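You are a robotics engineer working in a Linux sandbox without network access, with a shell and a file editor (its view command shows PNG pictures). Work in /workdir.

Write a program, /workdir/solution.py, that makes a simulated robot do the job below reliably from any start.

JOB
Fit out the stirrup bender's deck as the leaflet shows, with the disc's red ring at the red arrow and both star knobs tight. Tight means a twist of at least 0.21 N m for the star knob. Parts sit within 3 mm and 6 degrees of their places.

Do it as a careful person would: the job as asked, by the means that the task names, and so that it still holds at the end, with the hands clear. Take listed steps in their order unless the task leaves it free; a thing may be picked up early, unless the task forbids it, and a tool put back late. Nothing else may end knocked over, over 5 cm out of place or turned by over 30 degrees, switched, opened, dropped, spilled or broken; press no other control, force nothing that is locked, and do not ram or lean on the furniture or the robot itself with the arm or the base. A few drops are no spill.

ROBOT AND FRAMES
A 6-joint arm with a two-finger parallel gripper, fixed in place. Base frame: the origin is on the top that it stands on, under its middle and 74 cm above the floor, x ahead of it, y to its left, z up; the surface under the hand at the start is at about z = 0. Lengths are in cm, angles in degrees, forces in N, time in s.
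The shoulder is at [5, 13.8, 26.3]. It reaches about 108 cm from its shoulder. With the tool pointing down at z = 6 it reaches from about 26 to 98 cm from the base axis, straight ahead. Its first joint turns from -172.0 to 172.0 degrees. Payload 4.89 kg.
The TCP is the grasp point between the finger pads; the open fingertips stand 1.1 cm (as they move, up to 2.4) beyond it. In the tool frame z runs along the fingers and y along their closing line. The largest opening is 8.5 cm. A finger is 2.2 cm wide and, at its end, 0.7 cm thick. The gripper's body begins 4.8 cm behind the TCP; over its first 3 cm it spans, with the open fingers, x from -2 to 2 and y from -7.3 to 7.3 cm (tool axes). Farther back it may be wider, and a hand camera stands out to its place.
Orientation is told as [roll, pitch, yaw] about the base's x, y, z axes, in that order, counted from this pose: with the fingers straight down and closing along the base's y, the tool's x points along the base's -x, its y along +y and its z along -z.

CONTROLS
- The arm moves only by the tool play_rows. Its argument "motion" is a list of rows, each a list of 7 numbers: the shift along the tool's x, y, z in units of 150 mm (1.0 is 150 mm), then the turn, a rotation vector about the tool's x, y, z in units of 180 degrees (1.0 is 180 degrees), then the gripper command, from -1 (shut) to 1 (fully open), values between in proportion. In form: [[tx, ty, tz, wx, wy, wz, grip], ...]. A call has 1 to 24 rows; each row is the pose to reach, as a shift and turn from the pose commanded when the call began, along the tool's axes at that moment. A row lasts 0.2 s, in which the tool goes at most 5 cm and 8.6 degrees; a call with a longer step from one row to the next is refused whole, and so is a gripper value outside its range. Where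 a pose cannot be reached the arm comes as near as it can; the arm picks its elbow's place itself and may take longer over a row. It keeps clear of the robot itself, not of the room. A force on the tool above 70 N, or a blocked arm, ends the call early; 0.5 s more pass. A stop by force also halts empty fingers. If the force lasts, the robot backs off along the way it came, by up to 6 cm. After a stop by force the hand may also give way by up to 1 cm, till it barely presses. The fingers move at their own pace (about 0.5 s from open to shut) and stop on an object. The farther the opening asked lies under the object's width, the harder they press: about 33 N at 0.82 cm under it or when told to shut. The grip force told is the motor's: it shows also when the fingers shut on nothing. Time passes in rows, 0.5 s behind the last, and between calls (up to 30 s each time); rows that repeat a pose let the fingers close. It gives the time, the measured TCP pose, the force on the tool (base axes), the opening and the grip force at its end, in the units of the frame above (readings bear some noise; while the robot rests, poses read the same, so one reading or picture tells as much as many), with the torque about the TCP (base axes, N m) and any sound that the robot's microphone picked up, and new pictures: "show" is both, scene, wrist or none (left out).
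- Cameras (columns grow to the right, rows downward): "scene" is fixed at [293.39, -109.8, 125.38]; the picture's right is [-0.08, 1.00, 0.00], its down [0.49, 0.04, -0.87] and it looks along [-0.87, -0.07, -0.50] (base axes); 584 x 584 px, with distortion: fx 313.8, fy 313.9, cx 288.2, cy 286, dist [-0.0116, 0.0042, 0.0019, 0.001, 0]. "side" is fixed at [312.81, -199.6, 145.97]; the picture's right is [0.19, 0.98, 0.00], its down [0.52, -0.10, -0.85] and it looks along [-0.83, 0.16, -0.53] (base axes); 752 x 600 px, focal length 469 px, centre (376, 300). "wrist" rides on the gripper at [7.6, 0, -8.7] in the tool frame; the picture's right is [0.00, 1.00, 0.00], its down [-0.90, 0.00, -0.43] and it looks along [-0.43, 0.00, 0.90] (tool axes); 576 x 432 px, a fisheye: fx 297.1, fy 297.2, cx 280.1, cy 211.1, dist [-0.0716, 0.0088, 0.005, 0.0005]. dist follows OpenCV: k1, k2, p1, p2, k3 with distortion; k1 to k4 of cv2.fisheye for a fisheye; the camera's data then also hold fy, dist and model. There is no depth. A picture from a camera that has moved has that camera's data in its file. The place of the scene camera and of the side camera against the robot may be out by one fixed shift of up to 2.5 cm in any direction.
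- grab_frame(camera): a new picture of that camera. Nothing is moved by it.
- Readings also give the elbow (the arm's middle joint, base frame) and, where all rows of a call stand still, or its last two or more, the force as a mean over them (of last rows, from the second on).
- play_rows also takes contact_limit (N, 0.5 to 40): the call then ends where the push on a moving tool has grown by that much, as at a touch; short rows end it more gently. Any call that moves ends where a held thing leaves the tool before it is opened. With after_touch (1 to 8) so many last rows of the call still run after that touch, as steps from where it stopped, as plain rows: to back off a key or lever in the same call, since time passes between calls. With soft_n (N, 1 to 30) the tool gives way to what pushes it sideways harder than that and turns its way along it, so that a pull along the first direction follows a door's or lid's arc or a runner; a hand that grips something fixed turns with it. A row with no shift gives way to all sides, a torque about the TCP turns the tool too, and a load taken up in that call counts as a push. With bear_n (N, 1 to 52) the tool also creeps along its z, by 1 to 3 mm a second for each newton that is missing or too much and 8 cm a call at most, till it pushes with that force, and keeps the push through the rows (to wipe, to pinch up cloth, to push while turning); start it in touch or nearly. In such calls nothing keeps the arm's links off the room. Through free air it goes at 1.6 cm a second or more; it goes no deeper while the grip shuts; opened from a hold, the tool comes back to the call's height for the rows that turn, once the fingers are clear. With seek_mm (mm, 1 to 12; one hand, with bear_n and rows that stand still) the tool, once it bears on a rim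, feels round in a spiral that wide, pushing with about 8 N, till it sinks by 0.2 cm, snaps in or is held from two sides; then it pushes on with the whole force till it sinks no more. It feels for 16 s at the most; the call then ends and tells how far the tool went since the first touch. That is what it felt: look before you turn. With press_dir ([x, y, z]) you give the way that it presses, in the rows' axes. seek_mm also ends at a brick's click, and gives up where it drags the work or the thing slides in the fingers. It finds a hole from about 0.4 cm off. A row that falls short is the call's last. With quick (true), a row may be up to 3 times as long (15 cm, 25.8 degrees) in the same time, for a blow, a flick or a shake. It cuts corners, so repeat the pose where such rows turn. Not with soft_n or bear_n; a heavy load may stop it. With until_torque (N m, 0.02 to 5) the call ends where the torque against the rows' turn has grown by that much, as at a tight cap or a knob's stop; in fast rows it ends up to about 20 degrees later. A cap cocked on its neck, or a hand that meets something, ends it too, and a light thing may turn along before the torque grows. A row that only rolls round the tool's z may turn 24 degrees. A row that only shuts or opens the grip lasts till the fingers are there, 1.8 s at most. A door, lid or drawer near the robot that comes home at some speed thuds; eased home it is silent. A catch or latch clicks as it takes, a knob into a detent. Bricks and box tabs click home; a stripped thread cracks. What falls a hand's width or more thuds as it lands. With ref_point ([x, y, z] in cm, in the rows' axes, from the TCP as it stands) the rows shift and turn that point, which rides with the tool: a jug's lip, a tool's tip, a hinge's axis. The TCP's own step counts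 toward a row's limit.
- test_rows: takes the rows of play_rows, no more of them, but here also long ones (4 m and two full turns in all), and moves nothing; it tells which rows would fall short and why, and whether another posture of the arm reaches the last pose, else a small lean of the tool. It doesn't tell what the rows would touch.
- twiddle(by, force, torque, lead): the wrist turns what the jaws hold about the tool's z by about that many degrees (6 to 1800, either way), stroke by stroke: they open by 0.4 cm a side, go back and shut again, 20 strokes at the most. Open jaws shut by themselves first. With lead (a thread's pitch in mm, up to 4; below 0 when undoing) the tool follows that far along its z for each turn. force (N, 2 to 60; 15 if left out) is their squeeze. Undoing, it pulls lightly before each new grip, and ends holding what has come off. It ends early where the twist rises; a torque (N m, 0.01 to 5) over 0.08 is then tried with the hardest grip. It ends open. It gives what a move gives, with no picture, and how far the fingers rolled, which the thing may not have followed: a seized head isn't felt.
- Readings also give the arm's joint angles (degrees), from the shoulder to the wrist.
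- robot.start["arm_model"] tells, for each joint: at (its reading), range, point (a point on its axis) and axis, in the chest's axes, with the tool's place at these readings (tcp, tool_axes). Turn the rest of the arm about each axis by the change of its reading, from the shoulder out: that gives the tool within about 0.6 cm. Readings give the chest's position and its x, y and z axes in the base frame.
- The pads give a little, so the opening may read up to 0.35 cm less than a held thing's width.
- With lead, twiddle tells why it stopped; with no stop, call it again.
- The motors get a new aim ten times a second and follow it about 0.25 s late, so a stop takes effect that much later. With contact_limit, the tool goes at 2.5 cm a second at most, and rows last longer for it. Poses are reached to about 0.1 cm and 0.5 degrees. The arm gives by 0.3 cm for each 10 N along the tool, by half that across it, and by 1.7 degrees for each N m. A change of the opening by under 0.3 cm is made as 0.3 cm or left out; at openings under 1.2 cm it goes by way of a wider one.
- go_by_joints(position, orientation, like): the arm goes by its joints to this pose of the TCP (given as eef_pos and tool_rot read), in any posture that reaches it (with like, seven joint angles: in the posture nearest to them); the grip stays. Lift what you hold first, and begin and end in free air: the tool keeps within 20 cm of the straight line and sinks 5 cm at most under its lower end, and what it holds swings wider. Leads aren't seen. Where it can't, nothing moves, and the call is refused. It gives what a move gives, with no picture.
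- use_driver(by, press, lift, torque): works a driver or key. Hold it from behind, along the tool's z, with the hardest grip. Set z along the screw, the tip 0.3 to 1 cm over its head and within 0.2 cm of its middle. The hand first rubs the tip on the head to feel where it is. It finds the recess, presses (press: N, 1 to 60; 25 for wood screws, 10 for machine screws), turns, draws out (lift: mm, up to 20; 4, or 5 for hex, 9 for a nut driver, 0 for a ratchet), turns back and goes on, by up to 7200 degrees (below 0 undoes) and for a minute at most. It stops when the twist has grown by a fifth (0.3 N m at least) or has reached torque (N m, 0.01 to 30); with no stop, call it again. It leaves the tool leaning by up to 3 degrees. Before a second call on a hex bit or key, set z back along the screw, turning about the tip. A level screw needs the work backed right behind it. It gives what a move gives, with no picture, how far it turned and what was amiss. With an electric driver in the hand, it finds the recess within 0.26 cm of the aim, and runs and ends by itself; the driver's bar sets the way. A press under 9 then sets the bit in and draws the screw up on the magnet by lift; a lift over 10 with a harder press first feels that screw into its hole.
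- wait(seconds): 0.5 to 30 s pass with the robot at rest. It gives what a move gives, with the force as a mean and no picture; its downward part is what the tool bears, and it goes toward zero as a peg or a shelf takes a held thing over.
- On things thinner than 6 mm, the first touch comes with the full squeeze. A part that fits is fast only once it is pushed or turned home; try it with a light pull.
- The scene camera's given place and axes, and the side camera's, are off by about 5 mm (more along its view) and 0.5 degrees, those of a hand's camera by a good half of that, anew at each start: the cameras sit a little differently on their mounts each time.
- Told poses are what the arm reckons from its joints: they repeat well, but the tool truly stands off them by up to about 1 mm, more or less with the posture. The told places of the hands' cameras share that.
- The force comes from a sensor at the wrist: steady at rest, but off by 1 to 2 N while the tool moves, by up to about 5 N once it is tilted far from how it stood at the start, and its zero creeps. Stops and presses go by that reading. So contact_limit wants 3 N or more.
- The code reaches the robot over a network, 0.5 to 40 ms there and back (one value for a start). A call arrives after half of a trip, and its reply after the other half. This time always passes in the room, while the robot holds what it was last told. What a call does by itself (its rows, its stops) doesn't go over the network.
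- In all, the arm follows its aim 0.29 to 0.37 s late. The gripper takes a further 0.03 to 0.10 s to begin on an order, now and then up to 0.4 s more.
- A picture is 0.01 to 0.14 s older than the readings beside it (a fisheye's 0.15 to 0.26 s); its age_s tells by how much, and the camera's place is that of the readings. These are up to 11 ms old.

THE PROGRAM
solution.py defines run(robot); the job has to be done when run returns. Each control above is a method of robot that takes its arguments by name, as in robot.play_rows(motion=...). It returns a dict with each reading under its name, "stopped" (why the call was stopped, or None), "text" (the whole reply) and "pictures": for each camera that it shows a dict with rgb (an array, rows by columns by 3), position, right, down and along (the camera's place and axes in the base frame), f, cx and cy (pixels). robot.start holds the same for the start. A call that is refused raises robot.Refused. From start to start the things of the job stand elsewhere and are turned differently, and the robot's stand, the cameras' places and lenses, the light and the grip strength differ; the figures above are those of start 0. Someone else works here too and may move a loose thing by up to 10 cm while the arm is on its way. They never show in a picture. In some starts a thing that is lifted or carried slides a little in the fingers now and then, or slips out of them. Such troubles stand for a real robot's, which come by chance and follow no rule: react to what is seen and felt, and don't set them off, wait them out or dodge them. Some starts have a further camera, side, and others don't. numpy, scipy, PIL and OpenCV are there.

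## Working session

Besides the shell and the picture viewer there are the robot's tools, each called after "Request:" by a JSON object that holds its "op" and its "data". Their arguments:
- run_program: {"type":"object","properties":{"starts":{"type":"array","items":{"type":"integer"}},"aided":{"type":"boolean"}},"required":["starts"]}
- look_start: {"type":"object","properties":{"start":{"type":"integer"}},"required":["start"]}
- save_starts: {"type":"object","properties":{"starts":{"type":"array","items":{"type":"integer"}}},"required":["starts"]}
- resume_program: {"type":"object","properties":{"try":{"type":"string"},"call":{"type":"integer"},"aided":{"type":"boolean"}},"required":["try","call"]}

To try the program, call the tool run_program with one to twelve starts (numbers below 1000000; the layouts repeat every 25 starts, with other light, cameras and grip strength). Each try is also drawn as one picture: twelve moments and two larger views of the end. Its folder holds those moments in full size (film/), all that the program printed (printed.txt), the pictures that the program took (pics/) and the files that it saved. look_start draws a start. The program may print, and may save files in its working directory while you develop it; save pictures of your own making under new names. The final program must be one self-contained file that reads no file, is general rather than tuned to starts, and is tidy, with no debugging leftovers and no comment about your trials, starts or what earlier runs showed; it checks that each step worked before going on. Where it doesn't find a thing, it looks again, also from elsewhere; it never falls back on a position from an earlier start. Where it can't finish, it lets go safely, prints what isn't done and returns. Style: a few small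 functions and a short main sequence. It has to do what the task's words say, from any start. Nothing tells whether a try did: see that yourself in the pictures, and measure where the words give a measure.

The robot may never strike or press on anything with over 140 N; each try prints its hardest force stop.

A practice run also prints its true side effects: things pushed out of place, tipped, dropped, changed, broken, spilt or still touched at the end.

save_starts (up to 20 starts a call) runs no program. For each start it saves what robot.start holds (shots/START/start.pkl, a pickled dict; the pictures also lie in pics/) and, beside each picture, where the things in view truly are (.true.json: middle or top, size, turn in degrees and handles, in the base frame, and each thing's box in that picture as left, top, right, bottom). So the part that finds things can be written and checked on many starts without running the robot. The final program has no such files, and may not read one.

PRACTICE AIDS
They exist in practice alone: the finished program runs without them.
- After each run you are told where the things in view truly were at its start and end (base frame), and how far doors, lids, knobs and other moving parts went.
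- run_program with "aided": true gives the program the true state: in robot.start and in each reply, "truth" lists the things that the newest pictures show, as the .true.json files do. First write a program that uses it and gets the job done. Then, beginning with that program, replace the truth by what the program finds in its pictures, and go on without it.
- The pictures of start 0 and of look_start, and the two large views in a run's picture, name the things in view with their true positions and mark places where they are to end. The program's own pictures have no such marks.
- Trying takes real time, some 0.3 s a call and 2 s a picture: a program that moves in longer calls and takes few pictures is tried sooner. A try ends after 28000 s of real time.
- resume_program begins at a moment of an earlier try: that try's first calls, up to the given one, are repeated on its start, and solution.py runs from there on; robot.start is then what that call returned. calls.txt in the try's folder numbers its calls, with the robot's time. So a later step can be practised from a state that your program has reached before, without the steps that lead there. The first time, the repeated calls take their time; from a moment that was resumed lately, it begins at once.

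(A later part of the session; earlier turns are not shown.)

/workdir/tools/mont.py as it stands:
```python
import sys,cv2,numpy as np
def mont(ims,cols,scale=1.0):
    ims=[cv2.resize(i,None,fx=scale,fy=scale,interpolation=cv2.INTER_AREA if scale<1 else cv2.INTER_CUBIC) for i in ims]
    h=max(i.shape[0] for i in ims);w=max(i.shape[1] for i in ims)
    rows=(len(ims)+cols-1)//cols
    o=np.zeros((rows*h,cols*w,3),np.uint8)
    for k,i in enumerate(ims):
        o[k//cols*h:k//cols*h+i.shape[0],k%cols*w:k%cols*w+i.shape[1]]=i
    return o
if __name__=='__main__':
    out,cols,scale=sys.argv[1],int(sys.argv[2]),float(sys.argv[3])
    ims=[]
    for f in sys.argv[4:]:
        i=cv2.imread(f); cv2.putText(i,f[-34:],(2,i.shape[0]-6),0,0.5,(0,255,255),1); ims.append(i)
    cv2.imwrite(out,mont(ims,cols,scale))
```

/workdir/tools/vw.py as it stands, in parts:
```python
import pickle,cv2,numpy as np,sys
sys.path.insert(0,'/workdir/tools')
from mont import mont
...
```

```bash
cd /workdir
cat > dev/a_geo.py <<'E'
"""Fits out the stirrup bender's deck, part by part, by the wrist camera and by touch.

Lengths are in cm and angles in degrees. A pose is a 4 x 4 matrix in the base frame. The deck's own
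frame has its origin on the bench under the spindle, with the red arrow on its -y side.
"""
from dataclasses import dataclass, field
from itertools import product

import cv2
import numpy as np
from numpy.linalg import inv, norm
from scipy.spatial.transform import Rotation


# ---------------------------------------------------------------- geometry

def shift(x=0.0, y=0.0, z=0.0):
    pose = np.eye(4)
    pose[:3, 3] = x, y, z
    return pose


def turn(x=0.0, y=0.0, z=0.0):
    pose = np.eye(4)
    pose[:3, :3] = cv2.Rodrigues(np.radians([x, y, z], dtype=float))[0]
    return pose


def nudge(step):
    return shift(*step[:3]) @ turn(*step[3:])


def rotvec(pose):
    return Rotation.from_matrix(pose[:3, :3]).as_rotvec(degrees=True)


def apply(pose, points):
    return np.asarray(points, float) @ pose[:3, :3].T + pose[:3, 3]


def moved(pose, step):
    """The pose shifted along, and turned in place about, the base axes."""
    return shift(*pose[:3, 3]) @ nudge(step) @ shift(*-pose[:3, 3]) @ pose


def heading(pose):
    return np.degrees(np.arctan2(pose[1, 0], pose[0, 0]))


def lean(pose):
    """The angle between a pose's z axis and the vertical line."""
    return np.degrees(np.arccos(min(1.0, abs(pose[2, 2]))))


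def line(start, end, step=2.0):
    """Poses on the straight way from start to end."""
    change = inv(start) @ end
    way = np.r_[change[:3, 3], rotvec(change)]
    count = int(max(norm(way[:3]) / step, norm(way[3:]) / 7)) + 1
    return [start @ nudge(way * k / count) for k in range(1, count + 1)]


DOWN = turn(y=180)


@dataclass
class Solid:
    """An upright box or, if round, a cylinder; half holds half its sizes."""
    pose: np.ndarray
    half: np.ndarray
    round: bool = False
    lobes: float = 0.0

    def at(self, pose):
        return Solid(pose @ self.pose, self.half, self.round, self.lobes)

    def distance(self, points):
        local = np.abs((points - self.pose[:3, 3]) @ self.pose[:3, :3])
        if self.round:
            local[..., 0], local[..., 1] = np.hypot(local[..., 0], local[..., 1]), 0
        over = local - self.half
        return norm(np.maximum(over, 0), axis=-1) + np.minimum(over.max(-1), 0)

    def rim(self):
        """Points round the solid's waist, anticlockwise."""
        x, y, _ = self.half
        return circle(x, lobes=self.lobes) if self.round else polygon([(x, y), (-x, y), (-x, -y), (x, -y)])


def box(width, length, bottom, top, x=0.0, y=0.0):
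    return Solid(shift(x, y, (bottom + top) / 2), np.array([width, length, top - bottom]) / 2)


def rod(diameter, bottom, top, x=0.0, y=0.0, lobes=0.0):
    return Solid(shift(x, y, (bottom + top) / 2), np.array([diameter, diameter, top - bottom]) / 2, True, lobes)


def circle(radius, z=0.0, x=0.0, y=0.0, lobes=0.0):
    angle = np.linspace(0, 2 * np.pi, 12 * int(2 + radius + 4 * lobes), endpoint=False)
    radius = radius - lobes * (1 - np.cos(6 * angle)) / 2
    return np.c_[x + radius * np.cos(angle), y + radius * np.sin(angle), z + 0 * angle]


def polygon(corners, z=0.0):
    corners = np.c_[corners, np.full(len(corners), z)]
    sides = zip(corners, np.roll(corners, -1, 0))
    return np.vstack([np.linspace(a, b, 7 + int(1.5 * norm(b - a)), endpoint=False) for a, b in sides])


def clearance(points, solids):
    """Each point's distance from the nearest solid."""
    return np.min([solid.distance(points) for solid in solids], axis=0)


E
cat > dev/b_parts.py <<'E'
# ---------------------------------------------------------------- the things of the job

@dataclass(eq=False)
class Kind:
    """A thing's shape, with z up as it is fitted, and how it is held."""
    name: str
    solids: list
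    marks: list = field(default_factory=list)  # outlines of holes and paint, seen from above
    colour: str = ""
    width: float = 0.0  # between the fingers
    grip: float = 0.0  # height of the gripped point
    depth: float = 0.0  # how far the fingertips reach past that point
    repeat: int = 0  # it looks the same after this turn about z; 0 if after any


@dataclass(eq=False)
class Thing:
    kind: Kind
    pose: np.ndarray

    @property
    def solids(self):
        return [solid.at(self.pose) for solid in self.kind.solids]

    @property
    def middle(self):
        return apply(self.pose, self.kind.solids[0].pose[:3, 3])


SIDES = (-1, 1)
WASHER = Kind("thrust washer", [rod(4.6, 0, 0.4)], [circle(1.07, 0.4)], "brass", 4.6, 0.2, 0.15)
DISC = Kind("bending disc", [rod(9, 0, 1.2), rod(1.6, 1.2, 4.9)],
            [circle(0.52, 1.2, x, y) for x, y in ((3.3, 0), (0, 3.3), (-3.3, 0), (0, -3.3))]
            + [circle(1.1, 1.2, 0, -3.3)], "steel", 1.6, 3.6, 1.5, 360)
BAR = Kind("pin bar", [box(2.2, 14.8, 0, 1.6)],
           [circle(r, 1.6, 0, s * y) for s in SIDES for r, y in ((0.52, 1.1), (0.52, 3.3), (0.43, 6.2))],
           "black", 2.2, 0.8, 0.55, 180)
KNOB = Kind("star knob", [rod(3.16, 0.9, 2.2, lobes=0.32), rod(1.7, 0, 0.9)], [circle(0.41, 2.2)],
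            "black", 2.85, 1.55, 0.9, 60)
FEED_ROLLER = Kind("feed roller", [rod(2, -4.2, 4.2), rod(0.75, -5.3, 5.3)], [], "steel", 2.0, 0, 0.75)
PEG = Kind("stop peg", [rod(1.4, 1.3, 4.2), rod(0.75, 0.05, 1.3)], [], "red", 1.4, 3.0, 1.1)
SLEEVE = Kind("centre sleeve", [rod(3, 0, 2.6)], [circle(0.86, 2.6)], "brass", 3.0, 1.3, 0.9)
PIN = Kind("collar pin", [rod(0.95, 0.05, 4.65), rod(1.5, 1.2, 1.35)], [], "steel", 0.95, 3.2, 1.2)
PIN_ROLLER = Kind("pin roller", [rod(2.2, 0, 2.6)], [circle(0.54, 2.6)], "blue", 2.2, 1.3, 0.9)

DECK_TOP = 3.0
DECK = Kind("deck", [box(20, 17, 0, DECK_TOP)],
            [circle(0.41, DECK_TOP, x, y) for x, y in ((-3.1, 5.6), (0, 6.4), (3.1, 5.6))]
            + [polygon([(0, -5.1), (-0.77, -6.6), (0.77, -6.6)], DECK_TOP + 0.02)])
SPINDLE = Kind("spindle", [box(1.36, 1.36, 3.4, 4.2), rod(1.95, 3, 3.35)])
FITTINGS = Kind("studs, brackets and feet", [
    solid for x, y in product(SIDES, SIDES) for solid in (
        rod(0.75, 3, 5.2 + 0.2 * y, 7.6 * x, 6.2 * y), box(5.4, 0.7, 0, 3.1, 12.7 * x, 4.65 * y),
        box(3.5, 0.7, 3.1, 4.5, 13.7 * x, 4.65 * y), box(2.6, 2.2, 0, 0.9, 4.3 * x, 9.6 * y))])
LEAFLET = Kind("leaflet", [box(42, 0.2, 0, 29.7).at(turn(x=-27)), box(42, 13, 0, 12, 0, 13), box(42, 7, 12, 22, 0, 15)])
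STAND = [box(27, 34.5, 7.5, 10, 1, -4.75), rod(20, 0, 7.5), rod(15, 10, 33, 6), rod(6, 10, 110, -9, -16)]


E
cat > dev/c_body.py <<'E'
# ---------------------------------------------------------------- the robot's build

SHOULDER = np.array([6.0, 0.0, 26.3])
UPPER_ARM, FOREARM, WRIST_SIDE, WRIST_LINK, HAND_LENGTH = 42.5, 39.22, 13.4, 10.0, 24.2
JOINT_LOW, JOINT_HIGH = np.array([[-165, -90, 12, -60, 20, -172], [165, 108, 158, 265, 160, 172]])
WIDE = 8.5
CAMERA = shift(7.6, 0, -8.7) @ turn(y=-25.5) @ turn(z=90)


def joints_for(tool):
    """The six joint angles that give a tool pose with the elbow up; None if it is out of reach."""
    along = tool[:3, 2]
    wrist = tool[:3, 3] - HAND_LENGTH * along - SHOULDER
    with np.errstate(invalid="ignore", divide="ignore"):
        pan = np.arctan2(wrist[1], wrist[0]) - np.arcsin(WRIST_SIDE / norm(wrist[:2]))
        back = turn(z=-np.degrees(pan))[:3, :3]
        (x, y, z), wrist = (back @ tool[:3, :3]).T, back @ wrist
        pitch = np.arctan2(-z[0], -z[2])
        link = np.array([np.cos(pitch), 0, -np.sin(pitch)])
        out, _, up = wrist - WRIST_LINK * link
        elbow = np.arccos((out ** 2 + up ** 2 - UPPER_ARM ** 2 - FOREARM ** 2) / (2 * UPPER_ARM * FOREARM))
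        lift = np.arctan2(out, up) - np.arctan2(FOREARM * np.sin(elbow), UPPER_ARM + FOREARM * np.cos(elbow))
        joints = np.degrees([pan, lift, elbow, lift + elbow - pitch, np.arccos(z[1]), np.arctan2(y @ link, -x @ link)])
    return joints if np.all((JOINT_LOW < joints) & (joints < JOINT_HIGH)) else None


def links_at(joints):
    """The poses of upper arm, forearm and tool."""
    pan, lift, elbow, pitch, sway, roll = joints
    upper = shift(*SHOULDER) @ turn(z=pan) @ turn(y=lift)
    fore = upper @ shift(z=UPPER_ARM) @ turn(y=elbow)
    wrist = fore @ shift(0, WRIST_SIDE, FOREARM) @ turn(y=-pitch) @ shift(WRIST_LINK)
    return upper, fore, wrist @ turn(x=90 - sway) @ shift(z=-HAND_LENGTH) @ turn(z=-roll) @ DOWN


def tip_reach(gap):
    """How far the fingertips stand beyond the TCP at an opening."""
    return np.sqrt(5.715 ** 2 - (gap / 2 - 0.62) ** 2) - 3.3


def hand_blocks(gap):
    """The fingers and the gripper's body as convex clouds of points in the tool frame."""
    y, z = gap / 2, tip_reach(gap)
    sections = [((1.1, y, y + 0.7, z), (1.1, y, y + 0.8, z - 1.8)),
                ((1.1, y, y + 1.3, z - 1.8), (1.1, y, y + 1.5, z - 3.7)),
                ((1.9, y, y + 3.0, z - 3.9), (2.0, y / 2, 5.9 + y / 3, -5.8)),
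                ((2.0, 0, 3.0, -4.8), (3.8, 0, 6.0, -8.5))]
    return [np.array([(x, side * across, along) for half, inner, outer, along in np.linspace(*ends, 4)
                      for x in np.linspace(-half, half, 4) for across in np.linspace(inner, outer, 3)])
            for ends in sections for side in SIDES]


def bulk_at(joints):
    """Balls (middles, radii) that cover camera, wrist and forearm; None if the arm would meet itself."""
    upper, fore, tool = links_at(joints)
    forearm = apply(fore, np.linspace((0, 0, 0), (0, 0, FOREARM), 9))
    middles = np.vstack([apply(tool, [(7.8, 0, -10), (0, 0, -2), (0, -3.5, -6), (0, 3.5, -6)]),
                         apply(tool, np.linspace((0, 0, -11), (0, 0, -26), 4)),
                         apply(fore, [(0, WRIST_SIDE, FOREARM)]), forearm[5:]])
    radii = np.r_[3.0, 1.0, 2.5, 2.5, [4.5] * 4, [6.0] * 5]
    upper_arm = rod(14, -7, UPPER_ARM, 0, 13.8).at(upper)
    near_mast = np.vstack([forearm, apply(upper, np.linspace((0, 13.8, 0), (0, 13.8, UPPER_ARM), 9))])
    clear = (upper_arm.distance(middles) - radii).min() > 0.5 and STAND[-1].distance(near_mast).min() > 7.2
    return (middles, radii) if clear else None


def room_at(tool, points, solids):
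    """The least distance of the arm, and of points that ride on the tool, from the solids."""
    joints = joints_for(tool)
    bulk = None if joints is None else bulk_at(joints)
    if bulk is None:
        return -np.inf
    middles, radii = bulk
    distance = clearance(np.vstack([middles, apply(tool, points)]), solids)
    distance[:len(radii)] = np.minimum(distance[:len(radii)], middles[:, 2]) - radii - 0.5
    return distance.min()


E
cat > dev/d_see.py <<'E'
# ---------------------------------------------------------------- measuring in pictures

class View:
    """A wrist picture with the camera's pose and a mask of what the hand leaves visible."""

    def __init__(self, picture, mount, gap):
        self.lens = picture
        self.image = cv2.GaussianBlur(np.asarray(picture["rgb"], np.float32), (0, 0), 0.6)
        told = shift(*picture["position"])
        told[:3, :3] = np.transpose([picture["right"], picture["down"], picture["along"]])
        self.pose = told @ mount
        self.open = np.zeros(self.image.shape[:2], np.float32)
        cv2.circle(self.open, (int(picture["cx"]), int(picture["cy"])), int(0.99 * picture["f"]), 1, -1)
        for block in hand_blocks(gap):
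            hull = cv2.convexHull(self.pixels(apply(inv(CAMERA @ mount), block)).astype(np.int32))
            cv2.fillConvexPoly(self.open, hull, 0)
        self.open = cv2.erode(self.open, np.ones((5, 5)), borderValue=0)

    def pixels(self, points):
        """Where points given in the camera's frame appear."""
        lens = self.lens
        off_axis = np.hypot(points[..., 0], points[..., 1]) + 1e-9
        angle = np.arctan2(off_axis, points[..., 2])
        bent = angle * np.polyval([*lens["dist"][::-1], 1], np.minimum(angle, 1.4) ** 2)
        return points[..., :2] * (bent / off_axis)[..., None] * (lens["f"], lens["fy"]) + (lens["cx"], lens["cy"])

    def project(self, points):
        return self.pixels(apply(inv(self.pose), points))


def sample(image, pixels):
    grid = np.float32(pixels).reshape(len(pixels), -1, 2)
    return cv2.remap(image, grid, None, cv2.INTER_LINEAR).reshape(pixels.shape[:-1] + image.shape[2:])


def outline(kind, eye):
    """Points on the edges that face an eye, and the edges' directions, in the thing's frame."""
    def directions(loop):
        return np.roll(loop, -1, 0) - np.roll(loop, 1, 0)

    edges = [(mark, directions(mark)) for mark in kind.marks if eye[2] - mark[0, 2] > 0.3 * norm(eye)]
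    for solid in kind.solids:
        rim, up = apply(solid.pose, solid.rim()), solid.pose[:3, 2] * solid.half[2]
        along = directions(rim)
        facing = (np.cross(along, up) * (eye - rim)).sum(1)
        for end in (up, -up):
            seen = (facing > 0) | ((eye - rim - end) @ end > 0)
            edges.append((rim[seen] + end, along[seen]))
        for k in np.flatnonzero(facing * np.roll(facing, 1) < 0):
            foot = rim[k - int(abs(facing[k - 1]) < abs(facing[k]))]
            count = min(20, int(8 * norm(np.cross(up, eye - foot)) / norm(eye - foot)))
            edges.append((np.linspace(foot - 0.9 * up, foot + 0.9 * up, count), np.tile(up, (count, 1))))
    points, along = (np.vstack(column) for column in zip(*edges))
    return points, along / norm(along, axis=1, keepdims=True)


def in_sight(view, points, solids):
    """Which points are hidden neither by the hand nor by the solids."""
    rays = view.pose[:3, 3] - points
    rays /= norm(rays, axis=1, keepdims=True)
    steps = points[:, None] + rays[:, None] * np.geomspace(0.15, 12, 24)[:, None]
    near = [solid for solid in solids if solid.distance(steps[:, ::4]).min() < 3]
    free = clearance(steps, near).min(1) > -0.04 if near else True
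    return free & (sample(view.open, view.project(points)) > 0.99)


class Trace:
    """A thing's visible edges in one view."""

    def __init__(self, view, thing, others):
        points, along = outline(thing.kind, apply(inv(thing.pose), view.pose[:3, 3]))
        cores = [Solid(s.pose, s.half - (s.lobes, s.lobes, 0), s.round) for s in thing.solids]
        seen = in_sight(view, apply(thing.pose, points), cores + list(others))
        self.view, self.points, self.along = view, points[seen], along[seen]

    def pixels(self, to_camera):
        return self.view.pixels(apply(to_camera, self.points))

    def across(self, to_camera, reach):
        """The edges' normals in the picture, offsets along them, and the contrast at each offset."""
        pixels = self.pixels(to_camera)
        along = self.view.pixels(apply(to_camera, self.points + 0.01 * self.along)) - pixels
        along /= norm(along, axis=1, keepdims=True) + 1e-12
        normals, offsets = along[:, ::-1] * (1, -1), np.arange(-reach, reach + 0.1, 0.25)
        spots = pixels[:, None] + normals[:, None] * offsets[:, None]
        over, lengthwise = (norm(sample(self.view.image, spots + way[:, None])
                                 - sample(self.view.image, spots - way[:, None]), axis=2) for way in (normals, along))
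        return normals, offsets, np.maximum(over - 0.7 * lengthwise, 0)


def slopes(trace, to_camera, values, normals):
    """How fast each edge point moves along its normal with each of the values."""
    here = trace.pixels(to_camera(values, trace.view))
    return np.transpose([((trace.pixels(to_camera(values + step, trace.view)) - here) * normals).sum(1) / 1e-3
                         for step in 1e-3 * np.eye(len(values))])


def snap(traces, to_camera, spread, reaches=(3, 2, 1.5, 1.5)):
    """The values (each about 0 +- spread) that lay the traces on the pictures' edges, and the share that fits."""
    values, share = np.zeros(len(spread)), 0.0
    for reach in reaches:
        rows, misses, weights = [], [], []
        for trace in traces:
            normals, offsets, contrast = trace.across(to_camera(values, trace.view), reach)
            best = contrast.max(1)
            crest = np.maximum(contrast - 0.85 * best[:, None], 1e-9)
            inside = np.maximum(contrast[:, 0], contrast[:, -1]) < best
            rows.append(slopes(trace, to_camera, values, normals))
            misses.append(crest @ offsets / crest.sum(1))
            weights.append(inside * best ** 2 / (best ** 2 + 12 ** 2))
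        rows, misses, weights = np.vstack(rows), np.concatenate(misses), np.concatenate(weights)
        step, prior = np.zeros(len(spread)), 1 / np.square(spread)
        for _ in range(5):
            trust = weights / (1 + ((misses - rows @ step) / (0.35 * reach)) ** 2)
            step = np.linalg.solve(rows.T * trust @ rows + np.diag(prior), rows.T * trust @ misses - prior * values)
        values, share = values + step, np.mean(weights * (np.abs(misses - rows @ step) < 1))
    return values, share


def sweep(traces, to_camera, ranges, count=13):
    """The values on a grid within the ranges at which the traces meet the most contrast."""
    grid = np.array(list(product(*(np.linspace(-r, r, count) if r else [0] for r in ranges))))
    total, zero = np.zeros(len(grid)), np.zeros(len(ranges))
    for trace in traces:
        normals, offsets, contrast = trace.across(to_camera(zero, trace.view), 25)
        spots = np.searchsorted(offsets[:-1], slopes(trace, to_camera, zero, normals) @ grid.T)
        total += np.take_along_axis(contrast / (contrast + 20), spots, 1).sum(0)
    return grid[total.argmax()]


def traces_of(thing, views, others=()):
    return [trace for trace in (Trace(view, thing, others) for view in views) if len(trace.points) >= 12]


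def measure(thing, views, others=(), within=0.6, spread=(1, 1, 0.05, 0.02, 0.02, 5)):
    """The thing as the views show it near its assumed pose, and the share of its edges that they show."""
    def to_camera(step, view):
        return inv(view.pose) @ moved(thing.pose, step)

    upright_round = not thing.kind.repeat and lean(thing.pose) < 20
    swing = 0 if upright_round else min(30, 60 * within / max(thing.kind.solids[0].half))
    share = 0.0
    for coarse in (True, False) if within else (False,):
        traces = traces_of(thing, views, others)
        if not traces:
            return thing, 0.0
        if coarse:
            step = sweep(traces, to_camera, (within, within, 0, 0, 0, swing))
        else:
            step, share = snap(traces, to_camera, spread)
        thing = Thing(thing.kind, moved(thing.pose, step))
    return thing, share


def plan_grid(frame, half_x, half_y, z, cell):
    """Points on a level grid round a frame's origin; rows run along its y."""
    x, y = np.meshgrid(np.arange(-half_x, half_x, cell), np.arange(-half_y, half_y, cell))
    return apply(frame, np.dstack([x, y, z + 0 * x]))


def spot_deck(view):
    """The deck as one view shows it: a yellow rectangle of its size with its holes and arrow."""
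    grid = plan_grid(shift(*view.pose[:2, 3]), 60, 60, DECK_TOP, 0.25)
    red, green, blue = np.moveaxis(sample(view.image, view.project(grid)), 2, 0)
    yellow = np.uint8((red > 110) & (green > 0.55 * red) & (red > 0.9 * green) & (blue < 0.72 * green))
    found = []
    for contour in cv2.findContours(cv2.morphologyEx(yellow, cv2.MORPH_OPEN, np.ones((15, 15))),
                                    cv2.RETR_LIST, cv2.CHAIN_APPROX_SIMPLE)[0]:
        (column, row), sides, angle = cv2.minAreaRect(contour)
        if 280 < cv2.contourArea(contour) / 16 < 460 and max(sides) / 4 < 25:
            for quarter in range(4):
                guess = shift(*grid[int(row), int(column), :2]) @ turn(z=angle + 90 * quarter)
                found.append(measure(measure(Thing(DECK, guess), [view], within=1.8)[0], [view]))
    arrowed = [(deck, share) for deck, share in found if share > 0.4
               and np.divide(*sample(view.image, view.project(apply(deck.pose, [(0, -6.1, DECK_TOP)])))[0, 1::-1]) < 0.55]
    return max(arrowed, key=lambda pair: pair[1])[0] if arrowed else None


def calibrate(deck, views):
    """The deck's exact pose and how the camera sits on its mount, from views all round the deck."""
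    def to_camera(values, view):
        return inv(view.pose @ nudge(values[6:])) @ moved(deck.pose, values[:6])

    spread = (1, 1, 0.02, 0.03, 0.03, 3, 0.3, 0.3, 0.3, 0.4, 0.4, 0.4)
    values, share = snap(traces_of(deck, views, Thing(FITTINGS, deck.pose).solids), to_camera, spread,
                         (14, 10, 7, 5, 3, 2, 1.5, 1.5))
    return Thing(DECK, moved(deck.pose, values[:6])), nudge(values[6:]), share


E
cat > tools/lib.py <<'E'
import sys,glob,pickle,time
sys.path.insert(0,'/workdir/tools')
from mont import mont
for _f in sorted(glob.glob('/workdir/dev/[a-w]_*.py')): exec(compile(open(_f).read(),_f,'exec'))
np.set_printoptions(suppress=True,precision=3,linewidth=170)
def crop(view,thing,size=300,others=(),half=None,label=''):
    c=view.project(thing.middle[None])[0]; tr=Trace(view,thing,others); px=tr.pixels(inv(view.pose)@thing.pose)
    h=half or (max(20,abs(px-c).max()*1.3) if len(px) else 60); s=size/2/h
    M=np.array([[s,0,size/2-s*c[0]],[0,s,size/2-s*c[1]]])
    im=cv2.warpAffine(np.asarray(view.lens['rgb'])[...,::-1],M,(size,size),flags=cv2.INTER_CUBIC)
    for p in (px-c)*s+size/2: cv2.circle(im,tuple(np.int32(p*16)),16,(255,0,255),-1,cv2.LINE_AA,4)
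    cv2.putText(im,label,(2,14),0,.5,(0,0,0),3);cv2.putText(im,label,(2,14),0,.5,(255,255,255),1)
    return im
E
cat > tmp/t1.py <<'E'
exec(open('/workdir/tools/lib.py').read())
L=pickle.load(open('runs/005_start0/views.pkl','rb'))
P=[r['pictures']['wrist'] for r in L]
for s in range(25):
    d=pickle.load(open(f'shots/{s}/start.pkl','rb')); t=time.time()
    k=spot_deck(View(d['pictures']['wrist'],np.eye(4),8.5)); print(s,k and (k.pose[:2,3].round(1),round(heading(k.pose))),end='; ')
    if s==0: deck=k
V=[View(p,np.eye(4),8.5) for p in P]
for sel in ([7,8,10,13,17],[7,9,14,18],range(7,21)):
    t=time.time();d,m,sh=calibrate(deck,[V[i] for i in sel]); print(d.pose[:3,3],rotvec(d.pose),m[:3,3],rotvec(m),sh,time.time()-t)
V=[View(p,m,8.5) for p in P]; ims=[]
for k,pose,vs in [(PEG,shift(64.9,12.8),[25,9]),(PIN,shift(80.5,13.6),[26]),(PIN,shift(52.3,7.7),[16,17]),(KNOB,shift(89.9,20.1),[27,28]),(WASHER,shift(31.8,31.3,1.2),[32,33]),(DISC,shift(31.4,8.9)@turn(z=99),[34,35]),(BAR,shift(18,22.6),[36,37]),(FEED_ROLLER,shift(73.1,33.7,1.8)@turn(z=67)@turn(x=90),[30,31]),(SLEEVE,shift(57.7,38.4),[9,22]),(PIN_ROLLER,shift(78.5,19.4),[26]),(SPINDLE,d.pose@turn(z=40),[20,21]),(DECK,d.pose,[8])]:
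    t=time.time();th,sh=measure(Thing(k,shift(.3,-.2)@pose),[V[i] for i in vs],spread=(1,1,.5 if len(vs)>1 else .02,.02,.02,5)); print(k.name,th.pose[:3,3]-pose[:3,3],round(heading(th.pose),1),round(sh,2),round(time.time()-t,2))
    ims+=[crop(V[i],th,260) for i in vs]
ims.append(crop(V[10],Thing(LEAFLET,shift(45.9,55)@turn(z=-5)@shift(0,-9.65)),260))
for i in (7,24): ims.append(crop(V[i],Thing(FITTINGS,d.pose@turn(z=180)),260,half=130))
cv2.imwrite('tmp/a.png',mont(ims,6))
import json
ims=[]
for n,g in (('001',8.5),('029',4.2),('032',2.12),('034',0)):
    p=json.load(open(f'runs/006_start17/pics/{n}_wrist.json')); im=cv2.imread(f'runs/006_start17/pics/{n}_wrist.png'); p['rgb']=im[...,::-1]
    v=View(p,np.eye(4),g); cv2.drawContours(im,cv2.findContours(np.uint8(v.open),cv2.RETR_LIST,1)[0],-1,(255,0,255),1); ims.append(im)
cv2.imwrite('tmp/b.png',mont(ims,2))
E
python3 tmp/t1.py
```

```text
0 (array([49.3, 22.5]), 0); 1 (array([44. , 27.5]), 0); 2 (array([54.1, 27.9]), 0); 3 None; 4 (array([39. , 22.8]), 0); 5 None; 6 (array([44.1, 27.3]), 0); 7 (array([48.9, 17.2]), 0); 8 None; 9 (array([49.1, 17.8]), 0); 10 (array([54. , 27.2]), 0); 11 None; 12 (array([ 27.4, -54.1]), -90); 13 None; 14 None; 15 None; 16 (array([53.8, 27.3]), 0); 17 (array([38.8, 22.5]), 0); 18 (array([43.3, -4.6]), -45); 19 (array([43.4, 27.3]), 0); 20 None; 21 (array([44. , 27.8]), 0); 22 (array([ 27.3, -44.3]), -90); 23 None; 24 None; [49.014 22.485  0.123] [-0.008 -0.    -0.185] [-0.147 -0.155 -0.014] [0.199 0.116 0.162] 0.91664416 0.12412047386169434
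[49.018 22.474  0.13 ] [-0.003 -0.004 -0.088] [-0.198 -0.177 -0.014] [0.159 0.189 0.083] 0.97856015 0.09482598304748535
[49.011 22.479  0.062] [-0.02  -0.009  0.015] [-0.203 -0.228  0.038] [0.091 0.225 0.002] 0.94635004 0.3287622928619385
stop peg [ 0.009  0.    -0.001] -0.1 0.67 0.01
collar pin [-0.05   0.089 -0.   ] 0.0 0.62 0.01
collar pin [ 0.023 -0.1    0.024] -0.1 0.6 0.01
star knob [ 0.018 -0.005  0.022] -15.8 0.8 0.02
thrust washer [ 0.009  0.021 -0.059] 0.2 0.87 0.01
bending disc [ 0.    -0.07  -0.134] 98.9 0.83 0.04
pin bar [-0.015 -0.001  0.047] 3.4 0.91 0.04
feed roller [-0.026  0.013 -0.012] 67.2 0.53 0.02
centre sleeve [ 0.047  0.037 -0.022] -2.4 0.83 0.01
pin roller [ 0.047 -0.012 -0.007] -0.4 0.82 0.01
spindle [ 0.005 -0.005 -0.038] 43.5 0.76 0.01
deck [-0.006 -0.008 -0.006] 0.1 0.98 0.01
```

View /workdir/tmp/a.png

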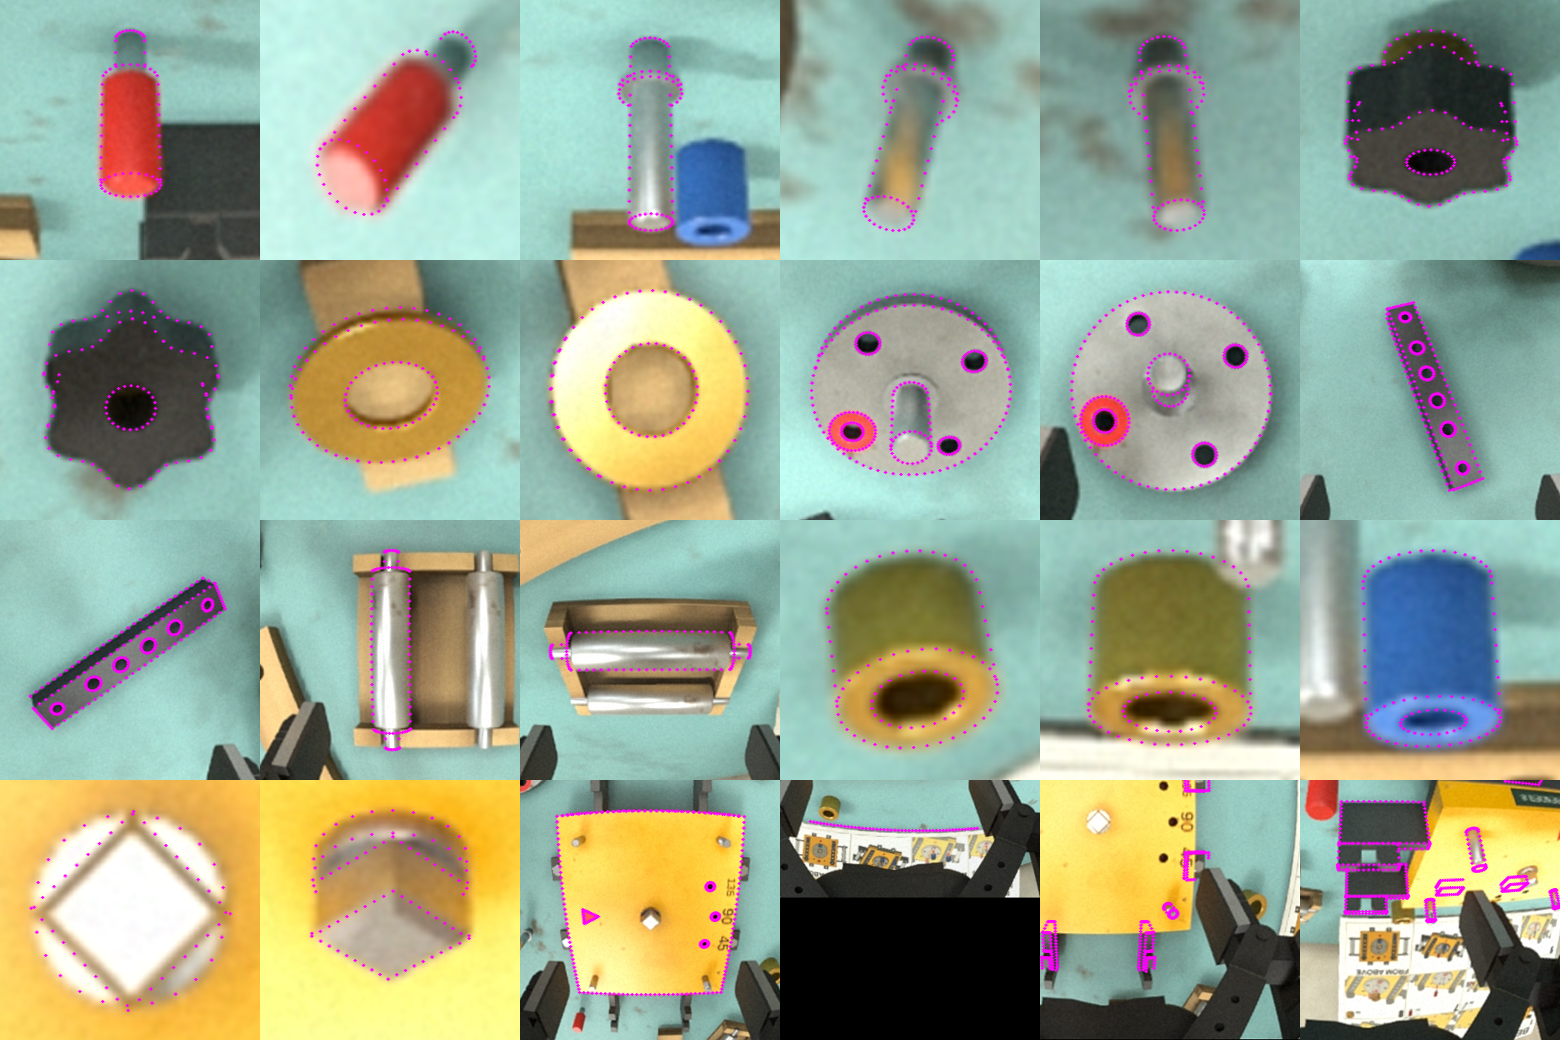

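View /workdir/tmp/b.png

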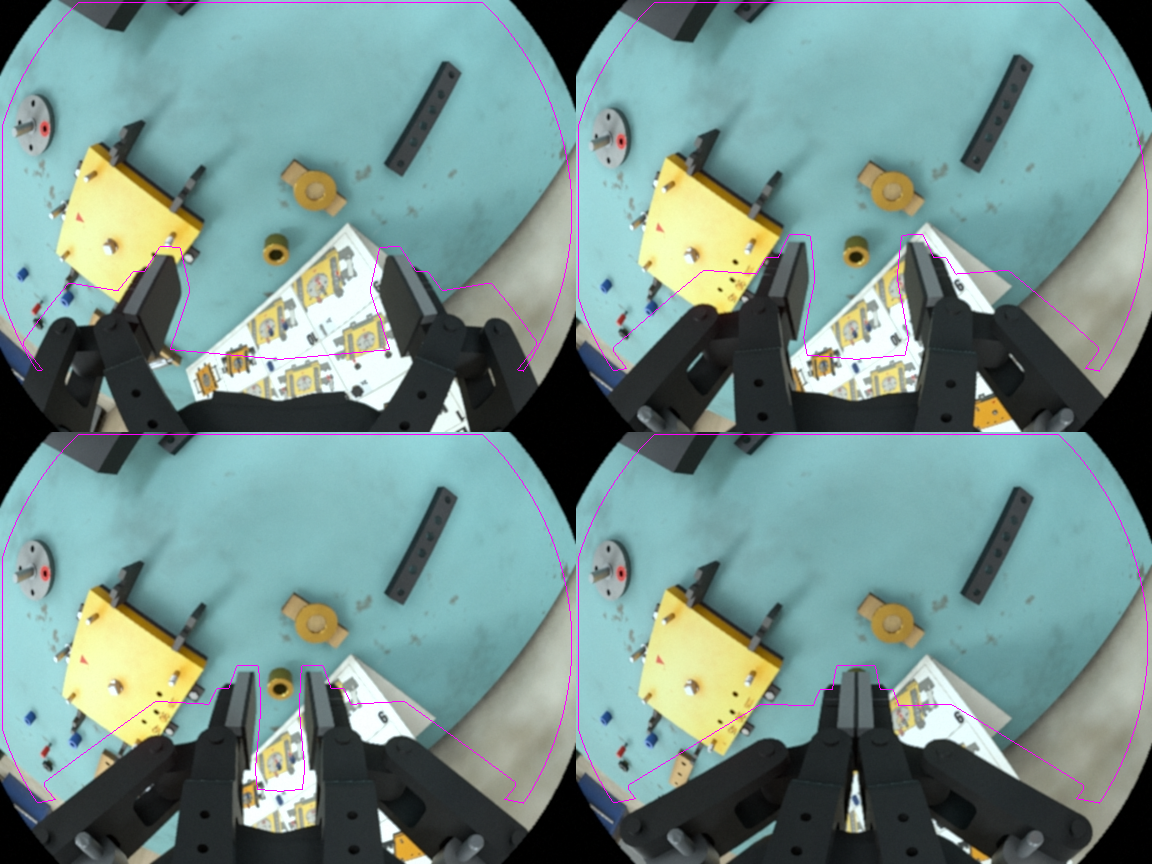

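```bash
cd /workdir; cat > tmp/t2.py <<'E'
exec(open('/workdir/tools/lib.py').read())
L=pickle.load(open('runs/005_start0/views.pkl','rb'))
P=[r['pictures']['wrist'] for r in L]
deck=Thing(DECK,shift(49.3,22.5))
for gam in (1,2.2):
  V=[View(p,np.eye(4),8.5) for p in P]
  for v in V: v.image=cv2.GaussianBlur(np.float32(255*(v.lens['rgb']/255)**gam),(0,0),.6)
  for sel in ([7,8,10,13,17],[7,9,14,18],range(7,21),range(7,25)):
    d,m,sh=calibrate(deck,[V[i] for i in sel]); print(gam,d.pose[:3,3],rotvec(d.pose),m[:3,3],rotvec(m),sh)
  for i in (7,8,10,12,17,20):
    v=V[i]; v.pose=v.pose@m; tr=Trace(v,d,()); n,o,c=tr.across(inv(v.pose)@d.pose,2); cr=np.maximum(c-.85*c.max(1)[:,None],1e-9); miss=cr@o/cr.sum(1); p=tr.points
    print(i,[round(float(np.median(miss[k])),2) if k.any() else None for k in (p[:,0]>9.9,p[:,0]<-9.9,p[:,1]>8.4,p[:,1]<-8.4,(abs(p[:,0])<5)&(abs(p[:,1]-6)<1.5),(abs(p[:,0])<5)&(abs(p[:,1]+6)<1.5))])
E
python3 tmp/t2.py
```

```text
1 [49.007 22.487  0.012] [-0.007  0.002 -0.146] [-0.166 -0.201  0.087] [0.183 0.159 0.143] 0.92099106
1 [49.005 22.474  0.011] [-0.002 -0.001 -0.069] [-0.218 -0.217  0.095] [0.154 0.229 0.077] 0.97334534
1 [49.008 22.48   0.011] [-0.023 -0.007  0.01 ] [-0.201 -0.242  0.083] [0.098 0.222 0.009] 0.9375676
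1 [49.008 22.48   0.027] [-0.037  0.001  0.01 ] [-0.227 -0.252  0.056] [0.068 0.276 0.02 ] 0.9237873
7 [-0.16, -0.24, -0.19, -0.07, 0.23, -0.11]
8 [-0.07, 0.06, 0.04, -0.17, 0.25, -0.05]
10 [-0.08, -0.14, 0.03, 0.44, 0.31, -0.1]
12 [-0.34, -0.15, -0.56, -0.11, 0.2, 0.06]
17 [-0.16, -0.0, 0.3, -0.14, 0.15, -0.06]
20 [None, 0.28, 0.12, 0.05, 0.06, -0.18]
2.2 [49.006 22.487  0.011] [-0.003  0.002 -0.19 ] [-0.16  -0.186  0.055] [0.215 0.151 0.184] 0.9362098
2.2 [49.004 22.473  0.01 ] [-0.001 -0.004 -0.049] [-0.215 -0.217  0.067] [0.154 0.223 0.052] 0.9901619
2.2 [49.007 22.48   0.013] [-0.022 -0.013  0.013] [-0.206 -0.238  0.056] [0.103 0.237 0.006] 0.95633173
2.2 [49.006 22.479  0.025] [-0.034 -0.008  0.016] [-0.233 -0.249  0.04 ] [0.074 0.29  0.016] 0.9409998
7 [-0.12, -0.13, -0.18, -0.0, -0.13, -0.35]
8 [0.01, 0.15, 0.09, -0.11, -0.24, -0.32]
10 [0.01, 0.04, 0.03, 0.4, -0.13, -0.32]
12 [-0.34, 0.07, -0.44, -0.12, -0.14, -0.27]
17 [-0.07, 0.19, 0.3, -0.07, -0.32, -0.27]
20 [None, 0.32, 0.15, 0.03, -0.4, -0.38]
```

```bash
cd /workdir; df -h . | tail -1; python3 - <<'E'
import re
p='dev/c_body.py'; s=open(p).read()
s=s.replace("""                ((1.9, y, y + 3.0, z - 3.9), (2.0, y / 2, 5.9 + y / 3, -5.8)),
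                ((2.0, 0, 3.0, -4.8), (3.8, 0, 6.0, -8.5))]""","""                ((1.4, y, y + 2.2, z - 3.7), (2.0, y / 2, 5.9 + y / 3, -6.3)),
                ((2.0, 0, 3.0, -5.8), (3.8, 0, 6.0, -8.0))]""")
open(p,'w').write(s)
p='dev/d_see.py'; s=open(p).read()
s=s.replace("""    def to_camera(values, view):
        return inv(view.pose @ nudge(values[6:])) @ moved(deck.pose, values[:6])

""","""    def to_camera(values, view):
        return inv(view.pose @ nudge(values[6:])) @ moved(deck.pose, values[:6])

    deck = Thing(DECK, shift(*deck.pose[:2, 3]) @ turn(z=heading(deck.pose)))
""")
open(p,'w').write(s)
p='dev/b_parts.py'; s=open(p).read()
s=s.replace("rod(9, 0, 1.2), rod(1.6, 1.2, 4.9)","rod(9, 0, 1.1), rod(1.6, 1.1, 4.9)").replace("circle(0.52, 1.2, x","circle(0.52, 1.1, x").replace("circle(1.1, 1.2, 0","circle(1.1, 1.1, 0")
s=s.replace("DECK_TOP = 3.0","""WASHER_REST = Kind("washer rest", [box(2.4, 7.6, 0, 1.2)], colour="wood", repeat=180)
ROLLER_REST = Kind("roller rest", [box(10.4, 9, 0, 0.5), box(1, 9, 0, 2, -4.7), box(1, 9, 0, 2, 4.7)],
                   colour="wood", repeat=180)
HOLDER = Kind("pin holder", [box(14.4, 3.6, 0, 1.6)], [circle(0.52, 1.6, x) for x in (-5, 0, 5)], "wood", repeat=180)

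DECK_TOP = 3.0""")
open(p,'w').write(s)
E
cat > dev/f_arm.py <<'E'
# ---------------------------------------------------------------- moving

class Trouble(Exception):
    """A step did not go as planned."""


class Arm:
    """Moves the tool through poses and keeps the latest readings."""

    def __init__(self, robot):
        self.robot, self.reply, self.opening = robot, robot.start, WIDE

    @property
    def pose(self):
        roll, pitch, yaw = self.reply["tool_rot"]
        return shift(*self.reply["eef_pos"]) @ turn(z=yaw) @ turn(y=pitch) @ turn(x=roll) @ DOWN

    @property
    def joints(self):
        return np.delete(self.reply["joint angles"], 2)

    @property
    def gap(self):
        return self.reply["finger_gap"]

    def rows(self, path):
        changes = inv(self.pose) @ np.array(path)
        return [np.r_[c[:3, 3] / 15, rotvec(c) / 180, 2 * self.opening / WIDE - 1].tolist() for c in changes]

    def can_follow(self, path):
        """Asks the robot whether it reaches all poses of a path."""
        path = [path[k] for k in np.unique(np.linspace(0, len(path) - 1, 24).astype(int))]
        rows = np.array(self.rows(path))
        for before, row in zip(rows, rows[1:]):
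            if norm(row[3:6] - before[3:6]) > 1:
                row[3:6] *= 1 - 2 / norm(row[3:6])
        return "fall short" not in self.robot.test_rows(motion=rows.tolist())["text"]

    def play(self, path, **options):
        """Goes along the poses; tells whether it got to their end."""
        for first in range(0, len(path), 20):
            self.reply = self.robot.play_rows(motion=self.rows(path[first:first + 20]), **options)
            if self.reply["stopped"] or "out of reach" in self.reply["text"]:
                return False
        return True

    def follow(self, path, **options):
        if not self.play(path, **options):
            raise Trouble(self.reply["stopped"] or "a pose was out of reach")

    def go(self, goal, step=2.0, **options):
        self.follow(line(self.pose, goal, step), **options)

    def settle(self, goal, tolerance=0.025):
        """Works off the small error that friction leaves in the joints."""
        for _ in range(6):
            error = inv(self.pose) @ goal
            if norm(error[:2, 3]) < tolerance and abs(error[2, 3]) < 0.06 and norm(rotvec(error)) < 0.25:
                break
            self.follow([self.pose @ nudge(0.8 * np.r_[error[:3, 3], rotvec(error)])])

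    def open_to(self, opening):
        self.opening = min(WIDE, opening)
        self.play([self.pose] * 3)


def joint_path(start, end):
    """Joint angles from start to end, eased in and out, in steps that one row can take."""
    count = 2
    while True:
        ease = (1 - np.cos(np.linspace(0, np.pi, count + 1))) / 4 + np.linspace(0, 0.5, count + 1)
        path = [links_at(start + (end - start) * share)[2] for share in ease]
        excess = max(max(norm(b[:3, 3] - a[:3, 3]) / 4, norm(rotvec(inv(a) @ b)) / 8) for a, b in zip(path, path[1:]))
        if excess <= 1:
            return path[1:]
        count = int(count * excess) + 1


E
cat > dev/h_cell.py <<'E'
# ---------------------------------------------------------------- the work cell

HEADROOM = 5.6  # over every loose part


class Cell:
    """The arm together with what is known of the bench."""

    def __init__(self, robot):
        self.arm, self.mount = Arm(robot), np.eye(4)
        self.deck = self.held = self.spindle = None
        self.fixed, self.loose = [], []

    def solids(self, but=None):
        return STAND + [solid for thing in self.fixed + self.loose if thing is not but for solid in thing.solids]

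    def load(self):
        """Points on the hand and on what it holds, in the tool frame."""
        points = hand_blocks(self.arm.gap)
        for solid in self.held.solids if self.held else []:
            points += [apply(solid.pose, solid.rim() + (0, 0, side * solid.half[2])) for side in SIDES]
        return np.vstack(points)

    def route(self, goal, detours=60):
        """A path through free air to a tool pose, or None."""
        points, solids = self.load(), self.solids() + [box(400, 400, -50, HEADROOM - 1)]
        start, end = self.arm.joints, joints_for(goal)
        need = min(1.0, room_at(self.arm.pose, points, solids) - 0.3)
        if room_at(goal, points, solids) < 0.5:
            return None
        chance = np.random.default_rng(0)
        for attempt in range(detours + 1):
            via = (start + end) / 2 + chance.normal((0, -4, -4, -8, 0, 0), 3 + attempt / 3)
            path = joint_path(start, via) + joint_path(via, end) if attempt else joint_path(start, end)
            if all(room_at(pose, points, solids) >= min(need, 0.5) for pose in path) and self.arm.can_follow(path):
                return path[:-1] + [goal]
        return None

    def travel(self, goal):
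        path = self.route(goal)
        if path is None:
            raise Trouble("no free way")
        self.arm.follow(path)

    def picture(self):
        self.arm.play([self.arm.pose], show="wrist")
        return View(self.arm.reply["pictures"]["wrist"], self.mount, self.arm.gap)

    def look_down_on(self, point, distance):
        """A view of a point from as nearly straight above as the arm can get; None if it cannot get near."""
        points, solids, start = self.load(), self.solids(), self.arm.joints
        out = np.degrees(np.arctan2(*(point - SHOULDER)[1::-1]))
        for slant, way in [(0, 0)] + list(product((15, 30, 45), range(0, 360, 45))):
            over = shift(*point) @ turn(z=out + way) @ turn(y=slant) @ shift(z=distance * (1 + slant / 200))
            tools = [over @ turn(z=yaw) @ DOWN @ shift(*-CAMERA[:3, 3]) for yaw in range(0, 360, 20)]
            tools = [tool for tool in tools if room_at(tool, points, solids) > 1.5]
            for tool in sorted(tools, key=lambda tool: abs(joints_for(tool)[5] - start[5] / 2))[:3]:
                path = self.route(tool, 15)
                if path:
                    self.arm.follow(path)
                    return self.picture()
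        return None


def find_deck(cell):
    """Rises over everything on the bench and looks round until the deck is seen."""
    arm = cell.arm
    deck = spot_deck(View(arm.reply["pictures"]["wrist"], cell.mount, arm.gap))
    arm.go(shift(z=max(0.0, 34 - arm.pose[2, 3])) @ arm.pose)
    for reach, bearing in product((45, 65), (10, -35, -70, 45, -105, 80)):
        if deck:
            break
        tool = shift(SHOULDER[0]) @ turn(z=bearing) @ shift(reach, 0, 34) @ DOWN
        path = cell.route(tool, 0)
        if path:
            arm.follow(path)
            deck = spot_deck(cell.picture())
    if not deck:
        raise Trouble("the deck is not in sight")
    return deck


def measure_deck(cell, deck):
    """Looks at the deck from all sides, which fixes its pose, its spindle's turn and the camera's mount."""
    cell.fixed = [deck, Thing(FITTINGS, deck.pose)]
    stations = [(0, 0, 34, 0), (0, 5, 30, 90), (0, 0, 13, 170), (-7, 0, 14, 90), (7, 0, 14, 90),
                (7, 0, 11, 0), (0, 0, 13, -80), (0, 0, 13, -140)]
    views = []
    for x, y, z, yaw in stations:
        path = cell.route(deck.pose @ shift(x, y, z) @ turn(z=yaw) @ DOWN, 0)
        if path:
            cell.arm.follow(path)
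            views.append(cell.picture())
    cell.deck, cell.mount, share = calibrate(deck, views)
    print("calibration", len(views), cell.deck.pose[:3, 3], rotvec(cell.deck.pose), cell.mount[:3, 3], rotvec(cell.mount), share)  # DEV
    if len(views) < 4 or share < 0.6:
        raise Trouble("the deck could not be measured")
    views = [View(view.lens, cell.mount, cell.arm.gap) for view in views]
    cell.spindle = max((measure(Thing(SPINDLE, cell.deck.pose @ turn(z=angle)), views[2:], within=0,
                                spread=(0.01, 0.01, 0.01, 0.01, 0.01, 10)) for angle in range(-40, 50, 10)),
                       key=lambda pair: pair[1])[0]
    print("spindle", heading(inv(cell.deck.pose) @ cell.spindle.pose))  # DEV
    cell.fixed = [cell.deck, Thing(FITTINGS, cell.deck.pose), cell.spindle]
    return views


E
cat > dev/x_dev.py <<'E'
import pickle, time
np.set_printoptions(suppress=True, precision=2, linewidth=170)
class Recorder:
    def __init__(s, robot):
        s._r = robot; s.start = robot.start; s.Refused = robot.Refused; s.log = []; s.n = 0; s.truth = robot.start.get('truth')
    def __getattr__(s, name):
        def call(**k):
            r = getattr(s._r, name)(**k); s.n += 1
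            e = {a: b for a, b in r.items() if a != 'pictures'}; e['name'] = name; e['args'] = k; e['n'] = s.n
            if r.get('pictures'):
                e['pic'] = {a: b for a, b in r['pictures']['wrist'].items() if a != 'rgb'}; s.truth = r.get('truth')
            s.log.append(e)
            return r
        return call
    def save(s, **k): pickle.dump(dict(log=s.log, **k), open('log.pkl', 'wb'))
E
cat > dev/y_survey.py <<'E'
def run(robot):
    robot = Recorder(robot); cell = Cell(robot); t0 = time.time()
    views = measure_deck(cell, find_deck(cell))
    D = cell.deck.pose
    lf = [t for e in robot.log for t in e.get('truth', []) if 'leaflet' in t['name']][-1]
    LP = shift(*lf['centre'][:2]) @ turn(z=lf['yaw']) @ shift(0, -9.65)
    cell.fixed.append(Thing(LEAFLET, LP))
    cell.travel(LP @ turn(x=-27) @ shift(14, -20, 6) @ turn(z=90) @ turn(y=-45) @ DOWN @ shift(*-CAMERA[:3, 3])) ; cell.picture()
    for x, y in [(-20, -12), (-40, -10), (-40, 14), (-20, 14), (0, 15), (20, 14), (38, 12), (38, -12), (20, -15), (0, -17)]:
        v = cell.look_down_on(apply(D, (x, y, 0)), 32)
        if v is None: print('no view', x, y)
    robot.save(deck=D, mount=cell.mount)
    print('time', time.time() - t0)
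E
cat > dev/build.sh <<'E'
#!/bin/bash
cd /workdir; cat dev/[a-w]_*.py dev/x_dev.py dev/y_$1.py > solution.py; python3 -m py_compile solution.py
E
chmod +x dev/build.sh; dev/build.sh survey
```

```text
/dev/vda        252G  1.6G   80G   2% /
```

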